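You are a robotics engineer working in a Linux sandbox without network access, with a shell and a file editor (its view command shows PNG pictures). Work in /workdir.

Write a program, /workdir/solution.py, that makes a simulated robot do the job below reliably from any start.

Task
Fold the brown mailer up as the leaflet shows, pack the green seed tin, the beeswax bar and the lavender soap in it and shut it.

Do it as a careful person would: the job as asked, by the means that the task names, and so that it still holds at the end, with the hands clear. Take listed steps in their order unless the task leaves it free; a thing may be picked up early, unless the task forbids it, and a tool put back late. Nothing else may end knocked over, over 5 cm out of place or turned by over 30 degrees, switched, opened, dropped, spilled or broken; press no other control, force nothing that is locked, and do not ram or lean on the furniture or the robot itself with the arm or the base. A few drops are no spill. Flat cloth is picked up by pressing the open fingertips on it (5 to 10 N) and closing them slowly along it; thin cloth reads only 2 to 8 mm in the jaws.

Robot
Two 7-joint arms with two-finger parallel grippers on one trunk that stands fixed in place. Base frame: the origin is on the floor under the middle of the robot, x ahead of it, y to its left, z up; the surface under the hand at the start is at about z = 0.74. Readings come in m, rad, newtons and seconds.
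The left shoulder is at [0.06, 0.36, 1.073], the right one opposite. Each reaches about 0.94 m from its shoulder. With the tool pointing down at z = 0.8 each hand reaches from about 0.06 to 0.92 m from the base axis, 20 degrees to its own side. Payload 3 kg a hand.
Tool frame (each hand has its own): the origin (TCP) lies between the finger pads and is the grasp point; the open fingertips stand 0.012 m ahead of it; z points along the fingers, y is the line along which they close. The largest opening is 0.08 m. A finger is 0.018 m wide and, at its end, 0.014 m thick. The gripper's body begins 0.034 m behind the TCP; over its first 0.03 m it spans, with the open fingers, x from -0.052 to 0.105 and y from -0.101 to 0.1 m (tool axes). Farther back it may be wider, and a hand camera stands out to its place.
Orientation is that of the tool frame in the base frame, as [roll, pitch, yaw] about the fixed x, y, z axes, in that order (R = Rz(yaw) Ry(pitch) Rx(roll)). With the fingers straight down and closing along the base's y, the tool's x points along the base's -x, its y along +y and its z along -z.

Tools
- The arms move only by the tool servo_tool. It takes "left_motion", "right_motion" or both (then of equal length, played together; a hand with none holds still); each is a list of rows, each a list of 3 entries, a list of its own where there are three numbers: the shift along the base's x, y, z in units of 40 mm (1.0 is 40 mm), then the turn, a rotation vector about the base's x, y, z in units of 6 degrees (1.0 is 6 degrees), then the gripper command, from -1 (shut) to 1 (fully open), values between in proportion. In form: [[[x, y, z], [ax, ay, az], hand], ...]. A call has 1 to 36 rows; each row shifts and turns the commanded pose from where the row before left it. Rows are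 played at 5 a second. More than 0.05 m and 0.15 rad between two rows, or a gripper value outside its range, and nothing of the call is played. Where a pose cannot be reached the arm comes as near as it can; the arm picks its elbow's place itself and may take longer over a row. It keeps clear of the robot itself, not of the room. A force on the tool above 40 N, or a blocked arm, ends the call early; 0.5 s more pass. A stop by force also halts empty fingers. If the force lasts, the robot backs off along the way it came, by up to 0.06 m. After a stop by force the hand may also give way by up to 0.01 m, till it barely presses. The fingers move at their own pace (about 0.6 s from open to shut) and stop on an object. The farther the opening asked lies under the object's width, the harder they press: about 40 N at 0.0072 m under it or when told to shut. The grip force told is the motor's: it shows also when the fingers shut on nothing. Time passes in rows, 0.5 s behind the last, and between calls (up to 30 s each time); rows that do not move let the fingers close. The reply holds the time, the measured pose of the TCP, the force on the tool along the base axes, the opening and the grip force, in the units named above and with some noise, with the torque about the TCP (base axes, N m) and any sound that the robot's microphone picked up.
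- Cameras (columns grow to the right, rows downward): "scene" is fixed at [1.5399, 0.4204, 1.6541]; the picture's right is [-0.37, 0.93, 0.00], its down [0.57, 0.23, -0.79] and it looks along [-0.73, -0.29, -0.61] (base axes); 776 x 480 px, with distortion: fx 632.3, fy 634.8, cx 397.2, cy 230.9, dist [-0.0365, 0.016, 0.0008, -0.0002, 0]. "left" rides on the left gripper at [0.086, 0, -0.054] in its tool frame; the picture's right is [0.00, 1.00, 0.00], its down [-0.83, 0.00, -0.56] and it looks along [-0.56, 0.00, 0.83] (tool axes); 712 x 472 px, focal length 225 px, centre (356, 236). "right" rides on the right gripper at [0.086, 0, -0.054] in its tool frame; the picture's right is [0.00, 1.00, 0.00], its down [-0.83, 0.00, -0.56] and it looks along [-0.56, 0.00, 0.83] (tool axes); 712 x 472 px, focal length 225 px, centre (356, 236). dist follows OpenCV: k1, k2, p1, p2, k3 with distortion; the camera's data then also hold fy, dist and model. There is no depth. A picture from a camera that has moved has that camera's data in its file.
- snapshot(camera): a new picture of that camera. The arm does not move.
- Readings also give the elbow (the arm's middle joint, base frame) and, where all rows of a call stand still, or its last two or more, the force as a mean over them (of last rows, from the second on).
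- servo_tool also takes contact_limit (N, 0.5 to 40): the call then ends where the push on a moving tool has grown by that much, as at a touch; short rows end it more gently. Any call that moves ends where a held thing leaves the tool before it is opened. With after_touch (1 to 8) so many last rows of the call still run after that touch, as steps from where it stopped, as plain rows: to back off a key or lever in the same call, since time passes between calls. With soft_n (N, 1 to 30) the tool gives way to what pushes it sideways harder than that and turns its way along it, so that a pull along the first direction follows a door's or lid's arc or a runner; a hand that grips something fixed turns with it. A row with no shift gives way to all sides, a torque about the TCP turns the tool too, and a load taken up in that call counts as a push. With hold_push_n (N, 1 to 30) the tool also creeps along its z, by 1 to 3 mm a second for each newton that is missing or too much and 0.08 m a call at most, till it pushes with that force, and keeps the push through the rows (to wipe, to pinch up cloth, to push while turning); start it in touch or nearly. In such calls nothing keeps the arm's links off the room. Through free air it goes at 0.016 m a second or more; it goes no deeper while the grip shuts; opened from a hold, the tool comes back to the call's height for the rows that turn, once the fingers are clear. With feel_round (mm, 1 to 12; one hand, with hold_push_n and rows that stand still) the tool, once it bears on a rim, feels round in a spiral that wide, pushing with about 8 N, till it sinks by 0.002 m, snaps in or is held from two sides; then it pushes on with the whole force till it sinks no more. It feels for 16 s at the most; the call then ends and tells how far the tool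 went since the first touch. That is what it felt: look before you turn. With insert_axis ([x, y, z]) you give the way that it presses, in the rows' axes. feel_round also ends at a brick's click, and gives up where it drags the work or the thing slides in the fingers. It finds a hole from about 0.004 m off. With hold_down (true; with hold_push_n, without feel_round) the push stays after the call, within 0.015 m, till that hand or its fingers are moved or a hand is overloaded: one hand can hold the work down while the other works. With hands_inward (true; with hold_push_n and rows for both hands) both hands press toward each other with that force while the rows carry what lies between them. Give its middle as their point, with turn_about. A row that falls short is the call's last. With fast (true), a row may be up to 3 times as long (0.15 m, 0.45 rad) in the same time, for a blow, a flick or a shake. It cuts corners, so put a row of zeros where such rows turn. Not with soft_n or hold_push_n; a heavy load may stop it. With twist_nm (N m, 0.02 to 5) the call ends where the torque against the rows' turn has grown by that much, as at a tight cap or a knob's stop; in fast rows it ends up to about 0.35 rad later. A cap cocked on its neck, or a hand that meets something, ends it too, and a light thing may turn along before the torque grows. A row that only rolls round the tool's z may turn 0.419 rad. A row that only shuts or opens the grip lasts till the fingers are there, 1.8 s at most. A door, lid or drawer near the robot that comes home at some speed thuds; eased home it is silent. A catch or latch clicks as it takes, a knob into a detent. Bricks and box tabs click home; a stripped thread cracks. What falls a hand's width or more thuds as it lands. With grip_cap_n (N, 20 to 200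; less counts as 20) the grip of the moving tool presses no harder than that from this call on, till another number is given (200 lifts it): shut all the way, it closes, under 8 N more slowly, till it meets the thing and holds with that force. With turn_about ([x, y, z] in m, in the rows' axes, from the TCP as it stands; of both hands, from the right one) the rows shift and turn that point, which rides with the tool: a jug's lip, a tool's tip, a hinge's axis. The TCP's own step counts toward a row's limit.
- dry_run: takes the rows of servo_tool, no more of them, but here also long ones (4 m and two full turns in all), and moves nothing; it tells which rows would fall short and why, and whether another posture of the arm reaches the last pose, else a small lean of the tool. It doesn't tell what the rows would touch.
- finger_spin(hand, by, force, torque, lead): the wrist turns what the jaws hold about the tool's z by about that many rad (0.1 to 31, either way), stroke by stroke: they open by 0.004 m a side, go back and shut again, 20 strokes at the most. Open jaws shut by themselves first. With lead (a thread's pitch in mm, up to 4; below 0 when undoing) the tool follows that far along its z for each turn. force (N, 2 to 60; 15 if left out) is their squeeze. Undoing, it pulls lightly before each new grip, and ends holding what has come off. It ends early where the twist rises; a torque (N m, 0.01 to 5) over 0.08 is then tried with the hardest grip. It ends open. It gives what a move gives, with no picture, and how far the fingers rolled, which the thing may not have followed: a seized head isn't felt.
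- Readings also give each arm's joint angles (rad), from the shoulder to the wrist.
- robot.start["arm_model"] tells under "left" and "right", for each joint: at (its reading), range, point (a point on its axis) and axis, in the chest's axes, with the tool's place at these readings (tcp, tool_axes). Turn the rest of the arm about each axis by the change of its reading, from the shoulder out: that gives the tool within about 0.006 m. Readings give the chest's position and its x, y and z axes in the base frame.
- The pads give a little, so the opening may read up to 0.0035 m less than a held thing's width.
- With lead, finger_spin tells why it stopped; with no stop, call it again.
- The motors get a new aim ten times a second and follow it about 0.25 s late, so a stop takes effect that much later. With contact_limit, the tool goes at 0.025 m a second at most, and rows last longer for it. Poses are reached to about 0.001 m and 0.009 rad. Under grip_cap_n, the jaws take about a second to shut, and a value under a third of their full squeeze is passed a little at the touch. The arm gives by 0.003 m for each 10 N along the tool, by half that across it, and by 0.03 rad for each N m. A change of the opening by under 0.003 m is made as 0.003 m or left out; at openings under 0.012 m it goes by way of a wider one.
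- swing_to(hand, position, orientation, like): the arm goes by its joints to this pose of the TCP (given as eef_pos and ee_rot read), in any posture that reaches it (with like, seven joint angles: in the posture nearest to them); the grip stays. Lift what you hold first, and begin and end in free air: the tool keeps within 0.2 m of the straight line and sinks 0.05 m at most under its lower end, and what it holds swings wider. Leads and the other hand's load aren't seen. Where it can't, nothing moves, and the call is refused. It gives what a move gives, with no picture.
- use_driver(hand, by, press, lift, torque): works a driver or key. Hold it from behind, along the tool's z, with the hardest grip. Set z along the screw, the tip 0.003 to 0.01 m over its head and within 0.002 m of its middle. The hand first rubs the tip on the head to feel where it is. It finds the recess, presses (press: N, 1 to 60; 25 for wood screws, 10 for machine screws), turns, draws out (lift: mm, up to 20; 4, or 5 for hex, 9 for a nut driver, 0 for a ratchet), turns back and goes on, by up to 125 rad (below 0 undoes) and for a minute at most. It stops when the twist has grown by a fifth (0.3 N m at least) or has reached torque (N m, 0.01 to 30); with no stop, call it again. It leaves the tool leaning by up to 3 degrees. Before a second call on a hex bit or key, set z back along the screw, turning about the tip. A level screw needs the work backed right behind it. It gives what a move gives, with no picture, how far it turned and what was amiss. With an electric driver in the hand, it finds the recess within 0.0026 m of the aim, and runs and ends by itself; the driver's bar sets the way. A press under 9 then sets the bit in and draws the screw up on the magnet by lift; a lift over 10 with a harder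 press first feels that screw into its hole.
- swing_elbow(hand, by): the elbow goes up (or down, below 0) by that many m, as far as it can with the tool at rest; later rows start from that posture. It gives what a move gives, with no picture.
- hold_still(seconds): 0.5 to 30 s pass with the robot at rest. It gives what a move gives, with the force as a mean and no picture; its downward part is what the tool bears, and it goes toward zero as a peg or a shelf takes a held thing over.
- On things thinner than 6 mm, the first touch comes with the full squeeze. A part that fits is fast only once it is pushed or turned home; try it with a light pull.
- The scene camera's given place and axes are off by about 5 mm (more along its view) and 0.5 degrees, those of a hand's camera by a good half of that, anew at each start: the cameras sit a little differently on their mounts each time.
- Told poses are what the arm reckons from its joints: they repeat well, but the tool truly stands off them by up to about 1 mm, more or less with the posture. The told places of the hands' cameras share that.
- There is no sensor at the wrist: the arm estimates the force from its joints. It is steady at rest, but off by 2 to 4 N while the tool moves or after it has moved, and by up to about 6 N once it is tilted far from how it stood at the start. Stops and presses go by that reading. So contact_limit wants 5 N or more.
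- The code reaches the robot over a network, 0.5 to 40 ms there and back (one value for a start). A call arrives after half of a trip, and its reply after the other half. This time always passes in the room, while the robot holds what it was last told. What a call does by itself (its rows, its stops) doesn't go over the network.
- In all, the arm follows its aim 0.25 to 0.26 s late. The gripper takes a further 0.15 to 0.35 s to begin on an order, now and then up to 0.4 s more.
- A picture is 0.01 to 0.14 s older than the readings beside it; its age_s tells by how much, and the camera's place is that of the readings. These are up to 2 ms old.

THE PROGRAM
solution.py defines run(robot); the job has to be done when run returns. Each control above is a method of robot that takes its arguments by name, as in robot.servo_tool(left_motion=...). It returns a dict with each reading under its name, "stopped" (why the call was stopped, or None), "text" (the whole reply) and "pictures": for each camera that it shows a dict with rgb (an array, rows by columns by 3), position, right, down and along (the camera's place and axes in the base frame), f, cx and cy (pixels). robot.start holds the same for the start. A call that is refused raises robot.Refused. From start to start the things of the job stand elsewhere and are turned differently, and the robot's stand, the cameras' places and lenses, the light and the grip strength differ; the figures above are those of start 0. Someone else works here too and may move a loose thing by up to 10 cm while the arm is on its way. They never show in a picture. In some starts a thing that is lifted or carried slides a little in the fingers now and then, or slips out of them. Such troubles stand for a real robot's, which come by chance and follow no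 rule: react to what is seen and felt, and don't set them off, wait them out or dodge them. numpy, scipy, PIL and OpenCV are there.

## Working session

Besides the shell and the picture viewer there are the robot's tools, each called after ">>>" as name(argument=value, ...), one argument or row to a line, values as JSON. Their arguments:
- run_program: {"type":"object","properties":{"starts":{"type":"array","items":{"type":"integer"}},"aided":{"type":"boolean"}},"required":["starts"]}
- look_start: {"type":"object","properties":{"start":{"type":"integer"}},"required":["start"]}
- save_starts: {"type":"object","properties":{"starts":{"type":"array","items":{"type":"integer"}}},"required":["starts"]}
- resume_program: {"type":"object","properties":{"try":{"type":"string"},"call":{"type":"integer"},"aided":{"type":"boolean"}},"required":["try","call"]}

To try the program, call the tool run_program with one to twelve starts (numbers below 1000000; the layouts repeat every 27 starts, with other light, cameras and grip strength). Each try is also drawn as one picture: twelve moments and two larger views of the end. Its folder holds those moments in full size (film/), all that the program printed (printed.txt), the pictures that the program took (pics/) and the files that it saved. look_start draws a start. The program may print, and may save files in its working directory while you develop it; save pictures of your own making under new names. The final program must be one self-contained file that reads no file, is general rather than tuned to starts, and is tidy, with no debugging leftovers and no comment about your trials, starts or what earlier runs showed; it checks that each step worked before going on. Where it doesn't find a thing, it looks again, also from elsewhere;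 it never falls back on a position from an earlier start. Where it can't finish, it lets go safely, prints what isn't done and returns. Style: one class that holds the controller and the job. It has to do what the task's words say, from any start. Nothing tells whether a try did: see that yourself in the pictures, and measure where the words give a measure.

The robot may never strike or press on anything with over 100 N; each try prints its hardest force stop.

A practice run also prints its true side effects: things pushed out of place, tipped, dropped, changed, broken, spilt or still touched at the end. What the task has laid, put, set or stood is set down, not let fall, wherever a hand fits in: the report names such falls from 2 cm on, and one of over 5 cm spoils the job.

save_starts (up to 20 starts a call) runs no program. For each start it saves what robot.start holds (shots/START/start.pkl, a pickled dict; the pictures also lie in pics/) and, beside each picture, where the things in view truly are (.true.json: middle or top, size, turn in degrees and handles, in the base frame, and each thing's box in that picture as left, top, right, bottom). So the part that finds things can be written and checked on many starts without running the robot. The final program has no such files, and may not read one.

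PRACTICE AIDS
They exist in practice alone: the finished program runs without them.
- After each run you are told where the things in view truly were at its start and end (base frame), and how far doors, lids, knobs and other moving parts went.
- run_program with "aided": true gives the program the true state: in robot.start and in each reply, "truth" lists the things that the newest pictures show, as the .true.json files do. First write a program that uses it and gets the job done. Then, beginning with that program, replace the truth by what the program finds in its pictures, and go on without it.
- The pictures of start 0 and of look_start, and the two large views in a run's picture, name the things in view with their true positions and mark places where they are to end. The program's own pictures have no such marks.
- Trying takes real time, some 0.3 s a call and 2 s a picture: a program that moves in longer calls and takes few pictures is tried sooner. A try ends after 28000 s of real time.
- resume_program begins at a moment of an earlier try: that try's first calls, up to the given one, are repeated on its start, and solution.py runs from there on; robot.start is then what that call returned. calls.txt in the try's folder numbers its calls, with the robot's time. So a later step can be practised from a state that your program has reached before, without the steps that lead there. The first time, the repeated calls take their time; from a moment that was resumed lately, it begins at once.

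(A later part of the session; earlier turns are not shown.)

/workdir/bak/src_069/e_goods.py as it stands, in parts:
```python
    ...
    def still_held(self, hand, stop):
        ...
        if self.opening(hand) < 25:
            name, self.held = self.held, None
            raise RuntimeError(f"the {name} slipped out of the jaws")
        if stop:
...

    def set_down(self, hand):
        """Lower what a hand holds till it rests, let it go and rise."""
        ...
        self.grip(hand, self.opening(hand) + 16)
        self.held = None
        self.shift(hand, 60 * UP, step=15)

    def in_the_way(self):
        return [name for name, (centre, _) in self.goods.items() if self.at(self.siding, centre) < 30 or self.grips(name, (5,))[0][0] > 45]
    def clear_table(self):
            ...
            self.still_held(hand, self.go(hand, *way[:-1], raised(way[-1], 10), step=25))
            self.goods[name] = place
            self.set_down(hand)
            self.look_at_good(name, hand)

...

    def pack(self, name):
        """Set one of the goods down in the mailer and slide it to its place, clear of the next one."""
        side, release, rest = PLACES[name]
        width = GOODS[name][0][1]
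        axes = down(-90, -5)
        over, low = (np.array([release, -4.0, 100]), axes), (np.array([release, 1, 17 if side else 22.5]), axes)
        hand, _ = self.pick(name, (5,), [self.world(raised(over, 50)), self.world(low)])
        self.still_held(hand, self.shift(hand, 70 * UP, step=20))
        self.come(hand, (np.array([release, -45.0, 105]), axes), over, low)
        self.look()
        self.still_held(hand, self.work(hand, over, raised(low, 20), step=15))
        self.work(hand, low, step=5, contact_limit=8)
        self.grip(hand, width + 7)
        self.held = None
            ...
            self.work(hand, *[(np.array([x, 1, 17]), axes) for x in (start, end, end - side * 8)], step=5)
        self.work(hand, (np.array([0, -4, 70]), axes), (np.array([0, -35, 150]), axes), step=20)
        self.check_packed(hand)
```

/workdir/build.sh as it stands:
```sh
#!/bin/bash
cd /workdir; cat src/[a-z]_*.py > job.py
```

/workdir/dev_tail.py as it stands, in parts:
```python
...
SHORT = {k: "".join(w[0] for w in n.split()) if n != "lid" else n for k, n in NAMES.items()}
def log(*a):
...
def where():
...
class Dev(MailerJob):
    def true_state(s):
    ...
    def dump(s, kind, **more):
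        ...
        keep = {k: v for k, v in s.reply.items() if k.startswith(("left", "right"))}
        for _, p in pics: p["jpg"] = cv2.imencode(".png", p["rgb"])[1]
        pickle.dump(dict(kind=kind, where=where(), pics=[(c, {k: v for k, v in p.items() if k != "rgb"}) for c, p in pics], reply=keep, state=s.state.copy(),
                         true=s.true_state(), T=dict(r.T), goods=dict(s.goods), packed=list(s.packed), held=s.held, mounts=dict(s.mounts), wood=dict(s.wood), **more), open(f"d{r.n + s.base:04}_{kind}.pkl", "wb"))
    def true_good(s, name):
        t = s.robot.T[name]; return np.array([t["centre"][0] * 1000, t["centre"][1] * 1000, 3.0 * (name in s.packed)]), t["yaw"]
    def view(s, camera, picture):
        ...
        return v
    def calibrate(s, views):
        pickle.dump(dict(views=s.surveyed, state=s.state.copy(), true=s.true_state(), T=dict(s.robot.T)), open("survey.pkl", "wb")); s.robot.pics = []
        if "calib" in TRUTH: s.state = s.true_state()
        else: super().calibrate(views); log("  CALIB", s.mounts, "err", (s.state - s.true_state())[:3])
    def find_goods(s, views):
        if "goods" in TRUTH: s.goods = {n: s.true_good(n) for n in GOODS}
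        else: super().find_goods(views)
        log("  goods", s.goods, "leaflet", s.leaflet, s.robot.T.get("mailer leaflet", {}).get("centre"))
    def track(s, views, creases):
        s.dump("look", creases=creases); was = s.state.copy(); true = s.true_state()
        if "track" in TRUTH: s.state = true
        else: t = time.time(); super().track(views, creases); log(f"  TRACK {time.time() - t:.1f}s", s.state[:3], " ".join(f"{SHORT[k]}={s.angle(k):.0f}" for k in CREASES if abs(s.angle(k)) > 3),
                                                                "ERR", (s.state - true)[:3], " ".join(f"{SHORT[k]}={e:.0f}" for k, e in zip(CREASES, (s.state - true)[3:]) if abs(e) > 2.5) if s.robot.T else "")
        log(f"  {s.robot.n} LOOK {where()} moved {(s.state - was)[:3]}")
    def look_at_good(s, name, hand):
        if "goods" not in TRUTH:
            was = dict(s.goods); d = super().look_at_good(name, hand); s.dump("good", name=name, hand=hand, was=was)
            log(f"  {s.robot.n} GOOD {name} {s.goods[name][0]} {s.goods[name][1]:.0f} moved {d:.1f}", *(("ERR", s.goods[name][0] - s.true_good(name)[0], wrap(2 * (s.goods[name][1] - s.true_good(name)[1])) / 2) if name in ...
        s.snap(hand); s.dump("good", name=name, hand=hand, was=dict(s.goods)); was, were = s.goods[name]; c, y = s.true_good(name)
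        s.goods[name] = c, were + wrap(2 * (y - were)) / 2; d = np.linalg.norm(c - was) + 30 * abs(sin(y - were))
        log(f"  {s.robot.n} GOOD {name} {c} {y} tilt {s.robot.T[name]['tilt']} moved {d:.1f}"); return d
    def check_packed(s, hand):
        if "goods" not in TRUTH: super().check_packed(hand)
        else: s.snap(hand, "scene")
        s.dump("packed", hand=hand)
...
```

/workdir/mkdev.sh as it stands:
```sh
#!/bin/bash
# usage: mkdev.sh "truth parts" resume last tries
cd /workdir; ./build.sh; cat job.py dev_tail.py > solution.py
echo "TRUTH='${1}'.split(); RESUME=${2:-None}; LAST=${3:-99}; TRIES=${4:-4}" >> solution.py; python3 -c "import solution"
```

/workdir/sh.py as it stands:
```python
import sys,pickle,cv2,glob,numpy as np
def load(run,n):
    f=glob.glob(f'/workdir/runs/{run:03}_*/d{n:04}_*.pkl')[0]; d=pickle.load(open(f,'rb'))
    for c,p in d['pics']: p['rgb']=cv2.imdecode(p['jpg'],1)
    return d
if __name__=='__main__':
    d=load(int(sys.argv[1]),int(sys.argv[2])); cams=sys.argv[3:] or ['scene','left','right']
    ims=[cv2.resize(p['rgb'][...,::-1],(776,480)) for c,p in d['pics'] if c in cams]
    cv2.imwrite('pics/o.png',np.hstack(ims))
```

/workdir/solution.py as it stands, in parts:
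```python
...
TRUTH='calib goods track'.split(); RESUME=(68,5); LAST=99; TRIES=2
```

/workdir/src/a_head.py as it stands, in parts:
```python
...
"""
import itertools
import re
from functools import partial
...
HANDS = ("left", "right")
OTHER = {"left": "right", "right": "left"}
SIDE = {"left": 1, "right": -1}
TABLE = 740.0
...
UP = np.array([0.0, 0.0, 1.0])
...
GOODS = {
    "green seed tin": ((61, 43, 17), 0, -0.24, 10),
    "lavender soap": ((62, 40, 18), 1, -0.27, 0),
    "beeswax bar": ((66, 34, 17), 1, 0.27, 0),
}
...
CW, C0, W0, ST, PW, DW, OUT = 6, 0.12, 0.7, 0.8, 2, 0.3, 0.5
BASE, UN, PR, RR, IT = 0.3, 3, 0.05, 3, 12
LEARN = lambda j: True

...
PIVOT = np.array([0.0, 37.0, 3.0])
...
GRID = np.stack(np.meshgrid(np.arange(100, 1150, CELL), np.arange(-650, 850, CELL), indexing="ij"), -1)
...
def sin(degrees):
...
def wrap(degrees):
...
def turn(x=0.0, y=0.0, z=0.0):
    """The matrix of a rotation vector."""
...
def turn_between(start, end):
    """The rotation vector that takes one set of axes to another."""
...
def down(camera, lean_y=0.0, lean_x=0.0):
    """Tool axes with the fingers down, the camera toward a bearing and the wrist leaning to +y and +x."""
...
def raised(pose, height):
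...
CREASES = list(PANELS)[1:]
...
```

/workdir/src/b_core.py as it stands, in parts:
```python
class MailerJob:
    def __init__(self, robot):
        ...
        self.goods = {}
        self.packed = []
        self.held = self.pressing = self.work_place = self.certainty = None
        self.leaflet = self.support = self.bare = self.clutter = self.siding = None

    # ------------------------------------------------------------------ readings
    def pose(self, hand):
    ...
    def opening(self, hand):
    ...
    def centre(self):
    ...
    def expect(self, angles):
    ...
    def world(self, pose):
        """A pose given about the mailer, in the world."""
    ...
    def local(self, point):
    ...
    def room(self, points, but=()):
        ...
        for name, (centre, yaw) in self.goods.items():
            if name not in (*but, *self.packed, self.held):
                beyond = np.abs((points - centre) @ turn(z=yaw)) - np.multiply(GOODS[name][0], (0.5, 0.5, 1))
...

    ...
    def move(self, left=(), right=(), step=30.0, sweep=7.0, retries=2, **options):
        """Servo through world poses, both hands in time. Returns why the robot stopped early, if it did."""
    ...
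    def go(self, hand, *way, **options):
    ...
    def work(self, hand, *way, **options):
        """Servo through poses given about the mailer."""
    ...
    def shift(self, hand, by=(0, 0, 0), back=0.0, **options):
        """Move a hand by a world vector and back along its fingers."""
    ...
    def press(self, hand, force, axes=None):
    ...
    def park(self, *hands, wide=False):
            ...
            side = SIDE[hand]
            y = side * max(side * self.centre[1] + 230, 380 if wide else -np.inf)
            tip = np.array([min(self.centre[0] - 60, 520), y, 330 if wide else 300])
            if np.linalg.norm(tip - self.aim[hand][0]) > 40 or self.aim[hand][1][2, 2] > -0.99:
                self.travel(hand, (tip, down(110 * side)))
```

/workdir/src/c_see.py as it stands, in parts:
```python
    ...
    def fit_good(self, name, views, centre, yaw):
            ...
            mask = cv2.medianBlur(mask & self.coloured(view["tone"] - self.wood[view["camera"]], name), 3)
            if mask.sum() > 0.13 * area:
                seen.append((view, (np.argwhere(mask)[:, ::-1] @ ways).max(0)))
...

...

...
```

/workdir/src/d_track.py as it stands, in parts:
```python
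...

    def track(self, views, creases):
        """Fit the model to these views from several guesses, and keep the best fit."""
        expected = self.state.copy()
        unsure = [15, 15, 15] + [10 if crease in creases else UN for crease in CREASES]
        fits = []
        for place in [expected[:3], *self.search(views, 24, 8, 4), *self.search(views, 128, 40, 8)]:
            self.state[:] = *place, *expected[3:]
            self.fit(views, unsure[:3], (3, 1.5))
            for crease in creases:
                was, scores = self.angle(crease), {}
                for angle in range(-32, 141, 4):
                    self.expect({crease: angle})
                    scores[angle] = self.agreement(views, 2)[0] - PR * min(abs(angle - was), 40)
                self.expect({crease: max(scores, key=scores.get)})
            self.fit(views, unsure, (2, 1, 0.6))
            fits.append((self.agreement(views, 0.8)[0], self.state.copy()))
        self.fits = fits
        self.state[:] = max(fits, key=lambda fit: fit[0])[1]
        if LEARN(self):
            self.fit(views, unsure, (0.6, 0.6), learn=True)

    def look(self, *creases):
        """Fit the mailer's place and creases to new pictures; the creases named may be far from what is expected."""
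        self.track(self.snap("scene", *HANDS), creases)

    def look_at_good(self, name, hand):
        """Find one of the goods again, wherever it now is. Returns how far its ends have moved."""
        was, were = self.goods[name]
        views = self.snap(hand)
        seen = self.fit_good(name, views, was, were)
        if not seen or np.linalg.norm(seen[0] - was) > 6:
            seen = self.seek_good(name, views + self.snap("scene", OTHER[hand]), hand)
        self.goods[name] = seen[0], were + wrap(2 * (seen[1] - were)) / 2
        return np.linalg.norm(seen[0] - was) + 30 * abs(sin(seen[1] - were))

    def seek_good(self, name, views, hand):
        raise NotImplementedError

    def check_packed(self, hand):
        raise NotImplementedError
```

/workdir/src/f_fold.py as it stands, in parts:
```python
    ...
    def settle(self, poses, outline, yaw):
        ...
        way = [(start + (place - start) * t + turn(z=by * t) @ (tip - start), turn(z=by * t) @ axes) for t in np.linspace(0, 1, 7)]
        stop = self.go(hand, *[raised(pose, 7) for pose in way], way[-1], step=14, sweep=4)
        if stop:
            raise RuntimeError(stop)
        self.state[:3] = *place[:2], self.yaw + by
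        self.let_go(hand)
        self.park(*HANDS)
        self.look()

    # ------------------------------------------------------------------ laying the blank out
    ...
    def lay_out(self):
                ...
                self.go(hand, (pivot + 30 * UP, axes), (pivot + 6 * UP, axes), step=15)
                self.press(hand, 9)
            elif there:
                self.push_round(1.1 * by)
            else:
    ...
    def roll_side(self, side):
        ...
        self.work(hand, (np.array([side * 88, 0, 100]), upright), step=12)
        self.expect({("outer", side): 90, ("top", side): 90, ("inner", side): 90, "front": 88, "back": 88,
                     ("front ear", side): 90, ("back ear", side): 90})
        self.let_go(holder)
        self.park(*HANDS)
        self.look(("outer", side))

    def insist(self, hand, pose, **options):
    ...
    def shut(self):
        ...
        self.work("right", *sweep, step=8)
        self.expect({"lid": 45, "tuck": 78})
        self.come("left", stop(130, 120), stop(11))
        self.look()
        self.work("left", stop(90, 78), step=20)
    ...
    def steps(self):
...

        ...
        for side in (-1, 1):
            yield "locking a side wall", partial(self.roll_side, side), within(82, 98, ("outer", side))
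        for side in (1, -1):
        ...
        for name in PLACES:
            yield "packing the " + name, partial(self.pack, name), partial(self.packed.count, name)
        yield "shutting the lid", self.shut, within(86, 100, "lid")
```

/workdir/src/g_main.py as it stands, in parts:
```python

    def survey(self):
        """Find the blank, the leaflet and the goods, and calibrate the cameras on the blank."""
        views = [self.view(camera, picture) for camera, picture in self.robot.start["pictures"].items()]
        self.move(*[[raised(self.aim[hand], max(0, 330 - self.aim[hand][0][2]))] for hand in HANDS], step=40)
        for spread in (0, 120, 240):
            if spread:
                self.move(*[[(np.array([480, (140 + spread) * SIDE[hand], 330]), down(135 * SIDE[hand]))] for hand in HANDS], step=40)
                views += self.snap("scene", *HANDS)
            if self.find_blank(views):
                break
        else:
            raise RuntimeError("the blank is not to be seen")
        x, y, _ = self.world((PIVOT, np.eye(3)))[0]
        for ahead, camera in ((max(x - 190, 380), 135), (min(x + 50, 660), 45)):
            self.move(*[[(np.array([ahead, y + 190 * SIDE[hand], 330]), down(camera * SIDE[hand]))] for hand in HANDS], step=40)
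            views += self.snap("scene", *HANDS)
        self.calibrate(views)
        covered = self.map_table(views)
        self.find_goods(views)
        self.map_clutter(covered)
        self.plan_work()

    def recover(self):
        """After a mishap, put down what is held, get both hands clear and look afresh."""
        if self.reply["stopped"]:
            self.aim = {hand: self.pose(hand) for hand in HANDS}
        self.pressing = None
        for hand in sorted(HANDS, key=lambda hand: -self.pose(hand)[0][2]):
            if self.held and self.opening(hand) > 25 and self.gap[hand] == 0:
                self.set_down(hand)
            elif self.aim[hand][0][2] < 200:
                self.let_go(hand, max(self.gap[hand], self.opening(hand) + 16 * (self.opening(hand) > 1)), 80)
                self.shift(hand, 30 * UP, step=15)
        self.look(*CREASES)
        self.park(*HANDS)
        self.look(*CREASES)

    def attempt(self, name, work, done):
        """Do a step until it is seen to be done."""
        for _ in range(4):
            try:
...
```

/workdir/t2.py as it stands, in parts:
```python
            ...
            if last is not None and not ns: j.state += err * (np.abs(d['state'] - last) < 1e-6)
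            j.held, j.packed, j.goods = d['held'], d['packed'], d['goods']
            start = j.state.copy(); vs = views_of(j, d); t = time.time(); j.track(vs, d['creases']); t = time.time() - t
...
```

View /workdir/pics/o.png

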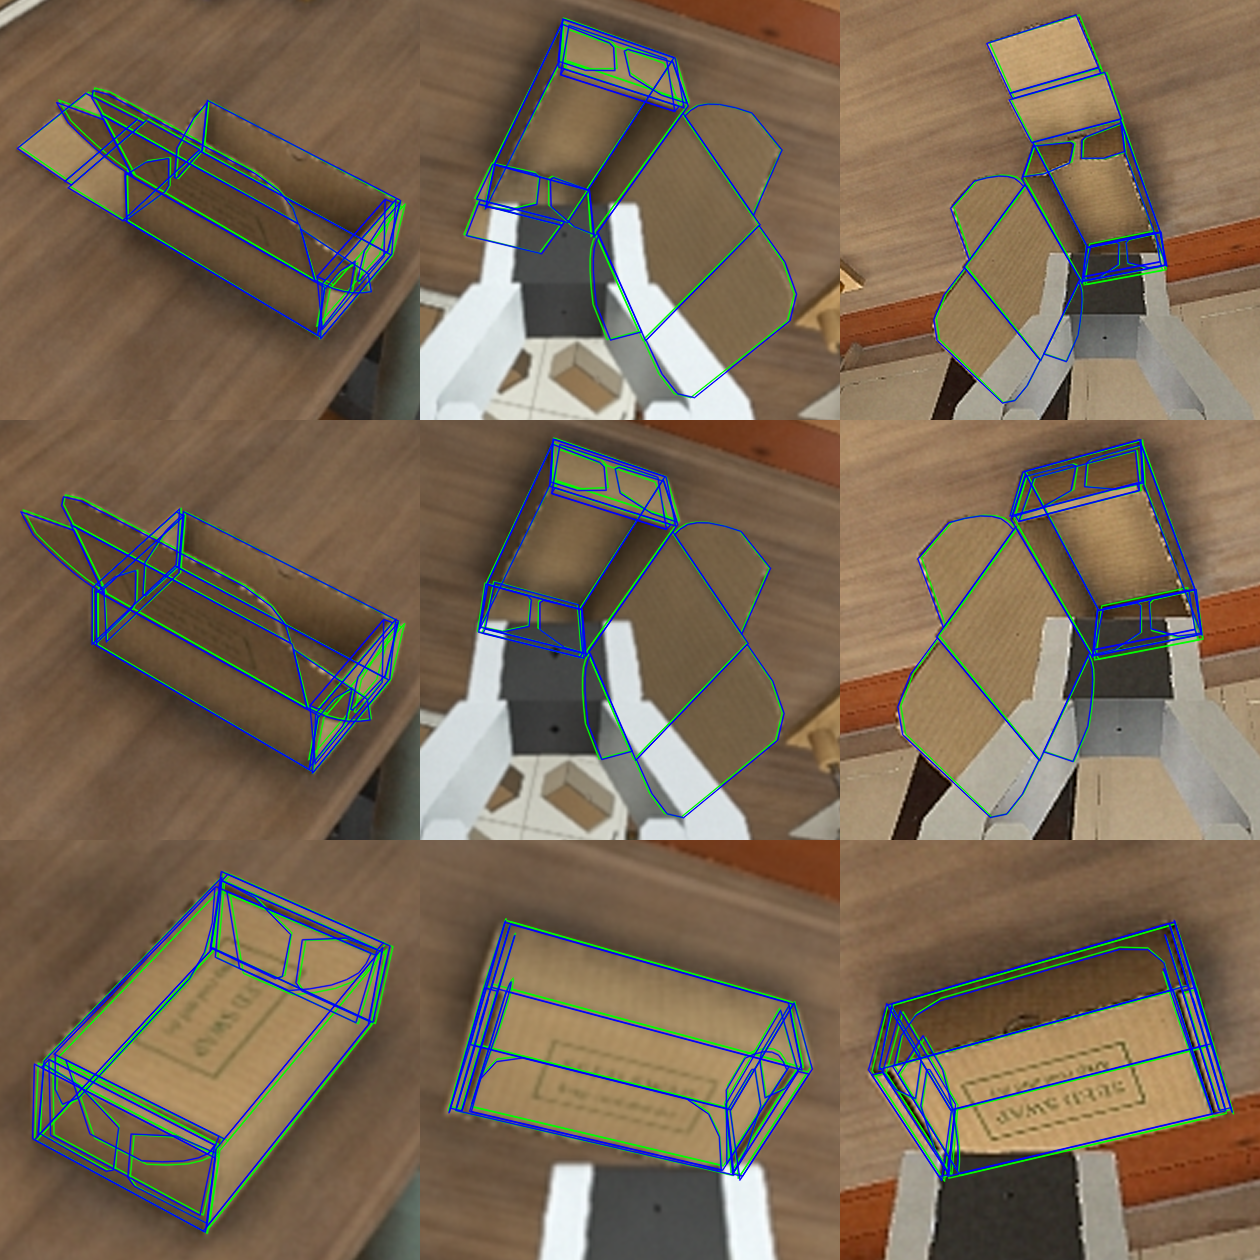

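```bash
cd /workdir; python3 - <<'E'
import re
def edit(f, *pairs):
    s=open(f).read()
    for a,b in pairs:
        assert s.count(a)==1,(f,a,s.count(a)); s=s.replace(a,b)
    open(f,'w').write(s)
s=open('src/d_track.py').read()
a=s.index('    def track(self')
s=s[:a]+'''    def track(self, views, creases):
        """Fit the model to these views from several guesses, and keep the best fit."""
        expected, places, fits = self.state.copy(), [], []
        unsure = [15, 15, 15] + [0.05 if crease in self.locked else 10 if crease in creases else UN for crease in CREASES]
        for place in [expected[:3], *self.search(views, 24, 8, 4), *self.search(views, 128, 40, 8)]:
            self.state[:] = *place, *expected[3:]
            self.fit(views, unsure[:3], (3, 1.5))
            if any(np.abs(self.state[:3] - other).max() < 1 for other in places):
                continue
            places.append(self.state[:3].copy())
            for crease in creases:
                was, scores = self.angle(crease), {}
                for angle in [was] if crease in self.locked else range(-32, 141, 4):
                    self.expect({crease: angle})
                    scores[angle] = self.agreement(views, 2)[0] - PR * min(abs(angle - was), 40)
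                self.expect({crease: max(scores, key=scores.get)})
            self.fit(views, unsure, (2, 1, 0.6))
            fits.append((self.agreement(views, 0.8)[0], self.state.copy()))
        self.fits = fits
        score, self.state[:] = max(fits, key=lambda fit: fit[0])
        if score < LOST:
            self.state[:] = expected
            raise RuntimeError("the mailer is not to be made out")
        self.fit(views, unsure, (0.6, 0.6), learn=True)

    def look(self, *creases):
        """Fit the mailer's place and creases to new pictures; the creases named may be far from what is expected."""
        self.track(self.snap("scene", *HANDS), creases)

    def look_from(self, x, y, apart, camera):
        """New views, with both hands high on either side of a place."""
        self.move(*[[(np.array([x, y + apart * SIDE[hand], 330]), down(camera * SIDE[hand]))] for hand in HANDS], step=40)
        return self.snap("scene", *HANDS)

    def seek_good(self, name, views):
        """Search the table for one of the goods, in these views and then from other places."""
        for lookout in (None, (420, 0, 200, 135), (640, 50, 180, 45), (400, 50, 330, 90), (380, 0, 180, 40)):
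            if lookout:
                if min(tip[2] for tip, _ in self.aim.values()) < 320:
                    self.park(*HANDS)
                views = self.look_from(*lookout)
            found = self.find_good(name, views, self.support > 0)
            found = found and self.fit_good(name, views, *found)
            if found:
                return found
        raise RuntimeError(f"the {name} is not to be seen")

    def look_at_good(self, name, hand):
        """Find one of the goods again. Returns how far its ends have moved, or the hand in search of it."""
        (was, were), tip = self.goods[name], self.aim[hand][0]
        views = self.snap(hand)
        seen = self.fit_good(name, views, was, were)
        if not seen or np.linalg.norm(seen[0] - was) > 8:
            seen = self.seek_good(name, views + self.snap("scene", OTHER[hand]))
        self.goods[name] = seen[0], were + wrap(2 * (seen[1] - were)) / 2
        return np.linalg.norm(seen[0] - was) + 30 * abs(sin(seen[1] - were)) + np.linalg.norm(self.aim[hand][0] - tip)
'''
open('src/d_track.py','w').write(s)
edit('src/a_head.py',("RR, IT = 0.3, 3, 0.05, 3, 12\nLEARN = lambda j: True","RR, IT, LOST = 0.3, 3, 0.05, 3, 12, 40"))
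edit('src/c_see.py',("mask.sum() > 0.13 * area","mask.sum() > 0.09 * area"))
edit('src/b_core.py',("        self.packed = []\n","        self.locked = set()\n"),("(*but, *self.packed, self.held)","(*but, self.held)"),
("        self.clutter = self.siding = None" if 0 else "        self.leaflet = self.support = self.bare = self.clutter = self.siding = None\n","        self.leaflet = self.support = self.bare = self.siding = None\n        self.clutter = np.full(GRID.shape[:2], np.inf)\n"),
('''            y = side * max(side * self.centre[1] + 230, 380 if wide else -np.inf)
            tip = np.array([min(self.centre[0] - 60, 520), y, 330 if wide else 300])
            if np.linalg.norm(tip - self.aim[hand][0]) > 40 or self.aim[hand][1][2, 2] > -0.99:
                self.travel(hand, (tip, down(110 * side)))''','''            y = side * max(side * self.centre[1] + 200, 350 if wide else -np.inf)
            tip, axes = np.array([min(self.centre[0] - 60, 520), y, 315]), down(110 * side, 18 * side)
            if np.linalg.norm(tip - self.aim[hand][0]) > 40 or np.linalg.norm(turn_between(self.aim[hand][1], axes)) > 10:
                self.travel(hand, (tip, axes))'''))
edit('src/e_goods.py',('''            name, self.held = self.held, None
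            raise RuntimeError(f"the {name} slipped out of the jaws")''','''            raise RuntimeError(f"the {self.held} slipped out of the jaws")'''),
('''        self.held = None
        self.shift(hand, 60 * UP, step=15)
''','''        self.shift(hand, 60 * UP, step=15)
'''),
('''            self.goods[name] = place
            self.set_down(hand)
''','''            self.set_down(hand)
            self.goods[name], self.held = place, None
'''),
('''    def pack(self, name):
        """Set one of the goods down in the mailer and slide it to its place, clear of the next one."""
''','''    def pack(self, name):
        """Put one of the goods in the mailer, unless it lies there; from then on it is part of it."""
        def inside():
            return (np.abs(self.local(self.goods[name][0])[:2]) < (64, 30)).all()

        if not inside():
            self.put_in(name)
        if inside():
            del self.goods[name]

    def put_in(self, name):
        """Set one of the goods down in the mailer and slide it to its place, clear of the next one."""
'''),
('''        self.held = None
        self.goods[name] = self.world((np.array([rest, 0, 3.0]), axes))[0], self.yaw + 90
        self.packed.append(name)
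''',''),
('''        self.work(hand, (np.array([0, -4, 70]), axes), (np.array([0, -35, 150]), axes), step=20)
        self.check_packed(hand)
''','''        self.work(hand, (np.array([0, -4, 70]), axes), (np.array([0, -4, 120]), axes), step=20)
        self.goods[name], self.held = (self.centre + turn(z=self.yaw) @ (rest, 0, 3), self.yaw + 90), None
        if self.look_at_good(name, hand) < 60:
            self.work(hand, (np.array([0, -35, 150]), axes), step=20)
'''))
s=open('src/g_main.py').read()
a=s.index('    def survey('); b=s.index('    def attempt(')
s=s[:a]+'''    def survey(self):
        """Find the blank, the leaflet and the goods, and calibrate the cameras on the blank."""
        self.move(*[[raised(self.aim[hand], max(0, 330 - self.aim[hand][0][2]))] for hand in HANDS], step=40)
        views = self.snap("scene", *HANDS)
        for apart in (0, 260, 380):
            if apart:
                views += self.look_from(480, 0, apart, 135)
            if self.find_blank(views):
                break
        else:
            raise RuntimeError("the blank is not to be seen")
        x, y, _ = self.world((PIVOT, np.eye(3)))[0]
        views += self.look_from(max(x - 190, 380), y, 190, 135) + self.look_from(min(x + 50, 660), y, 190, 45)
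        self.calibrate(views)
        covered = self.map_table(views)
        self.goods = {name: self.seek_good(name, views) for name in GOODS}
        self.map_clutter(covered)
        self.plan_work()

    def recover(self):
        """After a mishap, put down what is held, get both hands clear and look afresh."""
        if self.reply["stopped"]:
            self.aim = {hand: self.pose(hand) for hand in HANDS}
        self.pressing = None
        for hand in sorted(HANDS, key=lambda hand: -self.pose(hand)[0][2]):
            if self.held and self.opening(hand) > 25 and self.gap[hand] == 0:
                self.set_down(hand)
            elif self.aim[hand][0][2] < 200:
                self.let_go(hand, max(self.gap[hand], self.opening(hand) + 16 * (self.opening(hand) > 1)), 80)
                self.shift(hand, 30 * UP, step=15)
        if self.siding is None:
            return
        with contextlib.suppress(RuntimeError):
            self.look(*CREASES)
        self.park(*HANDS)
        self.look(*CREASES)
        if self.held:
            self.goods[self.held], self.held = self.seek_good(self.held, self.snap("scene", *HANDS)), None

'''+s[b:]
open('src/g_main.py','w').write(s)
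edit('src/a_head.py',("import itertools\n","import contextlib\nimport itertools\n"))
edit('src/f_fold.py',('partial(self.packed.count, name)','lambda name=name: name not in self.goods'),
('''        stop = self.go(hand, *[raised(pose, 7) for pose in way], way[-1], step=14, sweep=4)
        if stop:
            raise RuntimeError(stop)
        self.state[:3] = *place[:2], self.yaw + by
''','''        try:
            stop = self.go(hand, *[raised(pose, 7) for pose in way], way[-1], step=14, sweep=4)
        finally:
            by = turn_between(axes, self.pose(hand)[1])[2]
            self.state[:3] = *(self.pose(hand)[0] + turn(z=by) @ (start - tip))[:2], self.yaw + by
        if stop:
            raise RuntimeError(stop)
'''),
('''                self.press(hand, 9)
''','''                self.press(hand, 9)
                self.look()
'''),
('''        self.expect({("outer", side): 90, ("top", side): 90, ("inner", side): 90, "front": 88, "back": 88,
                     ("front ear", side): 90, ("back ear", side): 90})
        self.let_go(holder)
        self.park(*HANDS)
        self.look(("outer", side))
''','''        square = {(part, side): 90 for part in ("outer", "top", "inner", "front ear", "back ear")}
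        self.expect({**square, "front": 89, "back": 89})
        self.let_go(holder)
        self.park(*HANDS)
        self.look(("outer", side))
        if 80 < self.angle(("outer", side)) < 104:
            self.expect(square)
            self.locked.update(square)
'''),
('within(82, 98, ("outer", side))','lambda side=side: ("outer", side) in self.locked'),
('''        self.expect({"lid": 45, "tuck": 78})
        self.come("left", stop(130, 120), stop(11))
        self.look()''','''        self.expect({"lid": 52, "tuck": 62})
        self.come("left", stop(130, 120), stop(11))
        self.look("lid", "tuck")'''))
E
sed -n '/^class Dev/,$p' dev_tail.py | head -5; cat mock.py | head -60
```

```text
class Dev(MailerJob):
    def true_state(s):
        T = s.robot.T; st = s.state.copy()
        if "brown mailer" in T:
            m = T["brown mailer"]; st[:3] = *np.array(m["centre"][:2]) * 1000, s.yaw + wrap(m["yaw"] - s.yaw)
import pickle,sys,time,inspect,os,json,warnings
os.environ['OMP_NUM_THREADS']=os.environ['OPENBLAS_NUM_THREADS']='1'
from job import *
from t0 import truth
np.set_printoptions(precision=0,suppress=True,linewidth=200); cv2.setNumThreads(1)
class Refused(Exception): pass
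class Fake:
    Refused=Refused
    def __init__(s,S):
        s.start=S; s.q={h:np.array(S[h+'_joint angles']) for h in HANDS}; s.gap={h:80. for h in HANDS}; s.hold={h:0 for h in HANDS}
        s.cmd={}; s.calls=0; s.t=0; s.w={}
    def bind(s,j):
        assert len(j.spheres("left",s.q["left"]))-len(j.hand_spheres())==ARM
        s.j=j
        for h in HANDS: s.sync(h)
        j.reply=s.out(); j.aim={h:j.pose(h) for h in HANDS}
    def sync(s,h):
        F=s.j.chain(h,s.q[h])[7]; s.cmd[h]=(F[:3,3]-TIP*F[:3,2],F[:3,:3])
    trace=None
    def out(s,hs=()):
        if s.trace and s.step.startswith(s.trace):
            w='<'.join(f"{f[0].f_code.co_name}:{f[0].f_lineno}" for f in s.stack() if f[0].f_code.co_name not in('move','go','work','come','attempt','run','shift','grip') and f[0].f_code.co_filename.endswith('job.py'))
            for h in hs:
                F=s.j.chain(h,s.q[h])[7]; print('   ',h[0],F[:3,3],f"cam {bearing(F[:3,0]):.0f} lean {np.degrees(np.arccos(min(1,-F[2,2]))):.0f}",s.q[h]*100,w)
        o={'stopped':None,'text':'','clock':s.t}
        for h in HANDS:
            F=s.j.chain(h,s.q[h])[7]
            o[h+'_eef_pos']=(F[:3,3]-TIP*F[:3,2]+TABLE*UP)/1000; o[h+'_ee_rot']=Rotation.from_matrix(F[:3,:3]).as_euler('xyz')
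            o[h+'_joint angles']=s.q[h].copy(); o[h+'_finger_gap']=max(s.gap[h],s.hold[h])/1000; o[h+'_wrist_force']=[0,0,0]
        return o
    def note(s,k,v,tag=''):
        if v<s.w.get(k,(1e9,))[0]:
            s.w[k]=(v,tag+'<'.join(f"{f.function}:{f.lineno}" for f in [inspect.getframeinfo(x[0],0) for x in s.stack()] if f.function not in('move','go','work','come','attempt','run','shift','grip') and f.filename.endswith('job.py')) if v<s.lim[k] else '')
    lim={'arms':4,'room':3,'miss':-2,'link':15,'joint':4,'card':0}
    def stack(s):
        f=sys._getframe(); o=[]
        while f: o.append((f,)); f=f.f_back
        return o
    def check(s,hs,swing=False):
        j=s.j; B={h:j.spheres(h,s.q[h],max(s.gap[h],s.hold[h])) for h in HANDS}
        n=len(j.hand_spheres()); D=np.linalg.norm(B['left'][:,None,:3]-B['right'][:,:3],axis=2)-B['left'][:,3:]-B['right'][:,3]
        nm=['upper']*4+['elbow']*3+['fore']*3+['bar']*4+['bulge']+['w6']*2+['body']*14+['finger']*6+['cam']*2+['box']*3+['wrist']*4
        a,b=np.unravel_index(D.argmin(),D.shape); s.note('arms',D.min(),f'L{nm[a]}-R{nm[b]} ')
        for h in hs:
            b=B[h]
            if j.clutter is not None: s.note('room',(j.room(b[:,:3],GOODS if 'pick' in [f[0].f_code.co_name for f in s.stack()] or s.step in('making room',) else ())-b[:,3]).min())
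            card=j.card_points(); card=np.c_[card,np.zeros(len(card))]
            cols=np.array([(*SHOULDER[side][:2], z, 70) for side in HANDS for z in (20, 100, 180)])
            for tag,v,o in(('table',b[:-n,2]-b[:-n,3],0),('card',j.apart(b[2:-n],card),2),('col',j.apart(b[2:],cols),2)): s.note('link',v.min(),f'{h[0]}{nm[o+v.argmin()]}-{tag} ')
            if swing: s.note('card',j.apart(b,card).min())
            v=100*np.abs(s.q[h]-j.limits).min(0); s.note('joint',v.min(),f'{h[0]}{v.argmin()+1} ')
    def servo_tool(s,left_motion=None,right_motion=None,**kw):
        M={h:m for h,m in zip(HANDS,(left_motion,right_motion)) if m}; n=len(next(iter(M.values()))); acc=0
        assert n<=36 and all(len(m)==n for m in M.values())
        s.calls+=1; s.t+=n*.2+.5
        for i in range(n):
            for h in M:
                d,a,g=M[h][i]; d=np.array(d)*40; a=np.array(a)*6
                assert np.linalg.norm(d)<=50 and np.linalg.norm(a)<=8.59 and -1<=g<=1,(d,a,g)
                p,R=s.cmd[h]; s.cmd[h]=(p+d,turn(*a)@R); acc+=np.linalg.norm(d)+3*np.linalg.norm(a); g=(g+1)*40
```

```bash
cd /workdir; cat > ed.py <<'E'
def edit(f, *pairs):
    s=open(f).read()
    for a,b in pairs:
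        assert s.count(a)==1,(f,a,s.count(a)); s=s.replace(a,b)
    open(f,'w').write(s)
def between(f, a, b, new):
    s=open(f).read(); i=s.index(a); k=s.index(b,i) if b else len(s); open(f,'w').write(s[:i]+new+s[k:])
E
python3 - <<'E'
from ed import *
edit('src/e_goods.py',('''        if self.look_at_good(name, hand) < 60:
            self.work(hand, (np.array([0, -35, 150]), axes), step=20)
''','''        self.look_at_good(name, hand)
        self.shift(hand, turn(z=self.yaw) @ (0, -30, 30))
'''))
edit('dev_tail.py',("packed=list(s.packed), ","locked=set(s.locked), certainty=s.certainty, "),("3.0 * (name in s.packed)]","t['foot_top_z'][0] * 1000 - TABLE]"))
between('dev_tail.py','    def calibrate(','    def attempt(','''    def calibrate(s, views):
        pickle.dump(dict(views=s.surveyed, state=s.state.copy(), true=s.true_state(), T=dict(s.robot.T)), open("survey.pkl", "wb")); s.robot.pics = []
        super().calibrate(views); log("  CALIB", *s.mounts.values(), "err", (s.state - s.true_state())[:3], "scores", np.array([s.agreement([v], 0.8)[0] for v in views]))
    def good_err(s, name, seen):
        return f"ERR {seen[0] - s.true_good(name)[0]} {wrap(2 * (seen[1] - s.true_good(name)[1])) / 2:.0f} t{s.robot.T[name]['tilt']}" if name in s.robot.T else ""
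    def seek_good(s, name, views):
        seen = super().seek_good(name, views); log(f"  {s.robot.n} SEEK {name} {seen[0]} {seen[1]:.0f} {s.good_err(name, seen)}")
        if s.siding is not None: s.dump("seek", name=name)
        return seen
    def plan_work(s):
        super().plan_work(); l = s.robot.T.get("mailer leaflet"); log("  PLAN", s.work_place, "from", s.state[:3], "leaflet", s.leaflet, *(("err", (s.leaflet[0] - np.array(l["centre"]) * 1000) @ turn(z=s.leaflet[1]) + (0, 96.5, 0)) if l and s.leaflet else ()))
    def track(s, views, creases):
        s.dump("look", creases=creases); was = s.state.copy(); true = s.true_state(); t = time.time()
        try: super().track(views, creases)
        finally:
            if "track" in TRUTH: s.state = true
            log(f"  {s.robot.n} LOOK {where()} {time.time() - t:.0f}s", [round(f[0]) for f in s.fits], f"moved {(s.state - was)[:3]}", " ".join(f"{SHORT[k]}={s.angle(k):.0f}" for k in creases if abs(s.angle(k)) > 3),
                *(("ERR", (s.state - true)[:3], " ".join(f"{SHORT[k]}={e:.0f}" for k, e in zip(CREASES, (s.state - true)[3:]) if abs(e) > 3.5)) if s.robot.T else ()))
    def look_at_good(s, name, hand):
        was = dict(s.goods)
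        try: d = super().look_at_good(name, hand)
        finally: s.dump("good", name=name, hand=hand, was=was)
        log(f"  {s.robot.n} GOOD {name} {s.goods[name][0]} {s.goods[name][1]:.0f} moved {d:.1f} {s.good_err(name, s.goods[name])}"); return d
''')
edit('dev_tail.py',('for _, p in pics: p["jpg"] = cv2.imencode(".png", p["rgb"])[1]','for _, p in pics: p["jpg"] = cv2.imencode(".jpg", p["rgb"][..., ::-1], [1, 98, cv2.IMWRITE_JPEG_SAMPLING_FACTOR, cv2.IMWRITE_JPEG_SAMPLING_FACTOR_444])[1]'))
edit('sh.py',("p['rgb']=cv2.imdecode(p['jpg'],1)","p['rgb']=cv2.imdecode(p['jpg'],1)[...,::1 if run<70 else -1].copy()"))
edit('t2.py',("j.held, j.packed, j.goods = d['held'], d['packed'], d['goods']","j.held, j.goods, j.locked = d['held'], d['goods'], d.get('locked', set())\n            if ns and 'certainty' in d: j.mounts, j.certainty = d['mounts'], d['certainty']"))
E
sed -n '60,200p' mock.py; cat mall.sh; df -h . | tail -1; du -sh runs
```

```text
                p,R=s.cmd[h]; s.cmd[h]=(p+d,turn(*a)@R); acc+=np.linalg.norm(d)+3*np.linalg.norm(a); g=(g+1)*40
                if g==0 and s.gap[h]>0:
                    fs={f[0].f_code.co_name:f[0] for f in s.stack()}
                    s.hold[h]=fs['pick'].f_locals['width'] if 'pick' in fs else 3 if 'take_hold' in fs else 0
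                if g>s.hold[h]: s.hold[h]=0
                s.gap[h]=g
            if acc>25 or i==n-1:
                acc=0
                for h in M:
                    p,R=s.cmd[h]
                    if 'hold_push_n' in kw: p=p+R[:,2]*(p[2]+TIP*R[2,2]-3)/-R[2,2]; s.cmd[h]=(p,R)
                    s.q[h],miss=s.j.solve(h,(p+TIP*R[:,2],R),s.q[h]); s.note('miss',-miss)
                s.check(M)
        return s.out(M)
    def swing_to(s,hand,position,orientation,like):
        R=Rotation.from_euler('xyz',orientation).as_matrix(); p=np.array(position)*1000-TABLE*UP
        q,miss=s.j.solve(hand,(p+TIP*R[:,2],R),np.array(like)); q0=s.q[hand]; s.calls+=1; s.t+=4
        if miss>3: raise Refused('reach')
        for t in np.linspace(0.1,1,10): s.q[hand]=q0+(q-q0)*t; s.check([hand],True)
        s.sync(hand); return s.out([hand])
    def hold_still(s,seconds): s.calls+=1; s.t+=seconds; return s.out()
class Mock(MailerJob):
    def survey(s):
        T=truth(s.n); f=f'shots/{s.n}/maps.pkl'; m=T['brown mailer']; s.state[:3]=*np.array(m['centre'][:2])*1000,m['yaw']
        for n in GOODS: s.goods[n]=(np.array([*T[n]['centre'][:2],0])*1000,T[n]['yaw'])
        if not os.path.exists(f):
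            V=[s.view(c,p) for c,p in s.robot.start['pictures'].items()]; cov=s.map_table(V); s.map_clutter(cov)
            pickle.dump((s.leaflet,s.support,s.clutter),open(f,'wb'))
        s.leaflet,s.support,s.clutter=pickle.load(open(f,'rb'))
        if 'mailer leaflet' in T:
            l=T['mailer leaflet']; s.leaflet=(np.array([*l['centre'][:2],0])*1000-turn(z=l['yaw'])@[0,96.5,0],l['yaw'])
        if s.n not in(4,12):
            s.support=s.distance_to((GRID[...,0]<215)|(GRID[...,1]>s.leaflet[0][1]+420)); s.clutter=s.distance_to(GRID[...,0]>1010)
        x,y,_=s.world((PIVOT,np.eye(3)))[0]
        s.move(*[[raised(s.aim[h],max(0,330-s.aim[h][0][2]))] for h in HANDS],step=40)
        for ahead,camera in((max(x-190,380),135),(min(x+50,660),45)):
            s.move(*[[(np.array([ahead,y+190*SIDE[h],330]),down(camera*SIDE[h]))] for h in HANDS],step=40)
        s.plan_work()
    def look(s,*c): s.looks+=1
    def look_at_good(s,*a): s.looks+=.33; return 0
    def check_packed(s,*a): pass
    def attempt(s,name,work,done):
        r=s.robot; r.w={}; r.step=name; t=time.time(); c=r.calls; err=''
        try: work()
        except (RuntimeError,Refused) as e:
            import traceback; err=f' FAIL {e} '+'<'.join(f"{f.name}:{f.lineno}" for f in traceback.extract_tb(e.__traceback__)[:0:-1] if f.name not in('move','go','work','come'))
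        bad=' '.join(f"{k}={v[0]:.0f}[{v[1]}]" for k,v in r.w.items() if v[0]<r.lim[k])
        if bad or err or s.verbose or not done(): print(f"{s.n:2} {name[:22]:22} {s.state[:3]} c{r.calls-c} {time.time()-t:.0f}s {bad}{err}{'' if done() else ' NOTDONE'}",flush=True)
        return not err
if __name__=='__main__':
    v='-v' in sys.argv; Fake.trace=tuple(a[2:] for a in sys.argv if a.startswith('-t')); Fake.step=''
    for n in [int(a) for a in sys.argv[1:] if a.isdigit()] or range(27):
        r=Fake(pickle.load(open(f'shots/{n}/start.pkl','rb'))); j=Mock(r); j.n=n; j.looks=0; j.verbose=v; r.bind(j); t=time.time()
        import io,contextlib,builtins,job
        job.print=lambda *a:None
        j.run(); print(f"{n:2} == calls {r.calls} looks {j.looks:.0f} robot {r.t:.0f}s cpu {time.time()-t:.0f}s",flush=True)
#!/bin/bash
cd /workdir; ./build.sh
python3 mock.py $(seq 0 13) > /tmp/m1.txt 2>&1 & python3 mock.py $(seq 14 26) > /tmp/m2.txt 2>&1; wait; cat /tmp/m1.txt /tmp/m2.txt | grep -v ' == ' | cut -c1-${1:-210}
/dev/vda        252G  2.4G   79G   3% /
880M	runs
```

```bash
cd /workdir; time ./mall.sh; ./mkdev.sh "" None 0 2
```

```text
 5 packing the beeswax ba [613.  68. -90.] c16 1s joint=0[r7 travel:487<pick:955<put_in:1049<pack:1039]
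 6 laying the blank out   [ 559.  107. -178.] c7 0s  FAIL no edge of the blank is in reach push_round:1278<lay_out:1242 NOTDONE
 9 folding a wing         [613.  31. -90.] c31 1s joint=3[r5 fold_wing:1538]
11 laying the blank out   [561. 218. 179.] c7 0s  FAIL no edge of the blank is in reach push_round:1278<lay_out:1242 NOTDONE
12 folding the ears in    [656. -18. -90.] c31 1s room=1[fold_ears:1419]
21 folding a wing         [613.  -0. -90.] c31 1s joint=0[r5 fold_wing:1538]
23 laying the blank out   [568. -99.   0.] c29 1s arms=3[Lbox-Rbulge travel:496<push_round:1281<lay_out:1242]
24 laying the blank out   [553.   1.   0.] c15 1s joint=0[r1 travel:485<lay_out:1235] miss=-52[travel:485<lay_out:1235]
24 packing the beeswax ba [613.  73. -90.] c16 1s joint=0[r7 put_in:1050<pack:1039] miss=-7[travel:485<put_in:1051<pack:1039]
25 laying the blank out   [589. 232.  22.] c1 0s  FAIL no free way for the left hand travel:498<lay_out:1235 NOTDONE
26 laying the blank out   [556.  91.   0.] c26 2s joint=0[l7 travel:485<park:511<lay_out:1233]
real	3m14.866s
user	6m17.557s
sys	0m0.549s
```

```bash
cd /workdir; ./mkdev.sh "" None 0 2; tail -1 solution.py; cat sm.sh lg.sh
```

```text
TRUTH=''.split(); RESUME=None; LAST=0; TRIES=2
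#!/bin/bash
date; ./lg.sh 220 $1 | grep "^/\|^==\|^--\|TROUBLE\|STOP\|REFUSED\|heard\|PACKED" | grep -v "set_down.*as was asked" | sed 's/ est .*//; s/(the readings.*//; s/; the command.*//'
#!/bin/bash
d=$(ls -d /workdir/runs/* | sort -V | tail -1); [ -n "$2" ] && d=$(ls -d /workdir/runs/$2*); echo $d; sed 's/  */ /g; s/\[ /[/g; s/\. / /g; s/\.\]/]/g' $d/log.txt | cut -c1-${1:-200}
```

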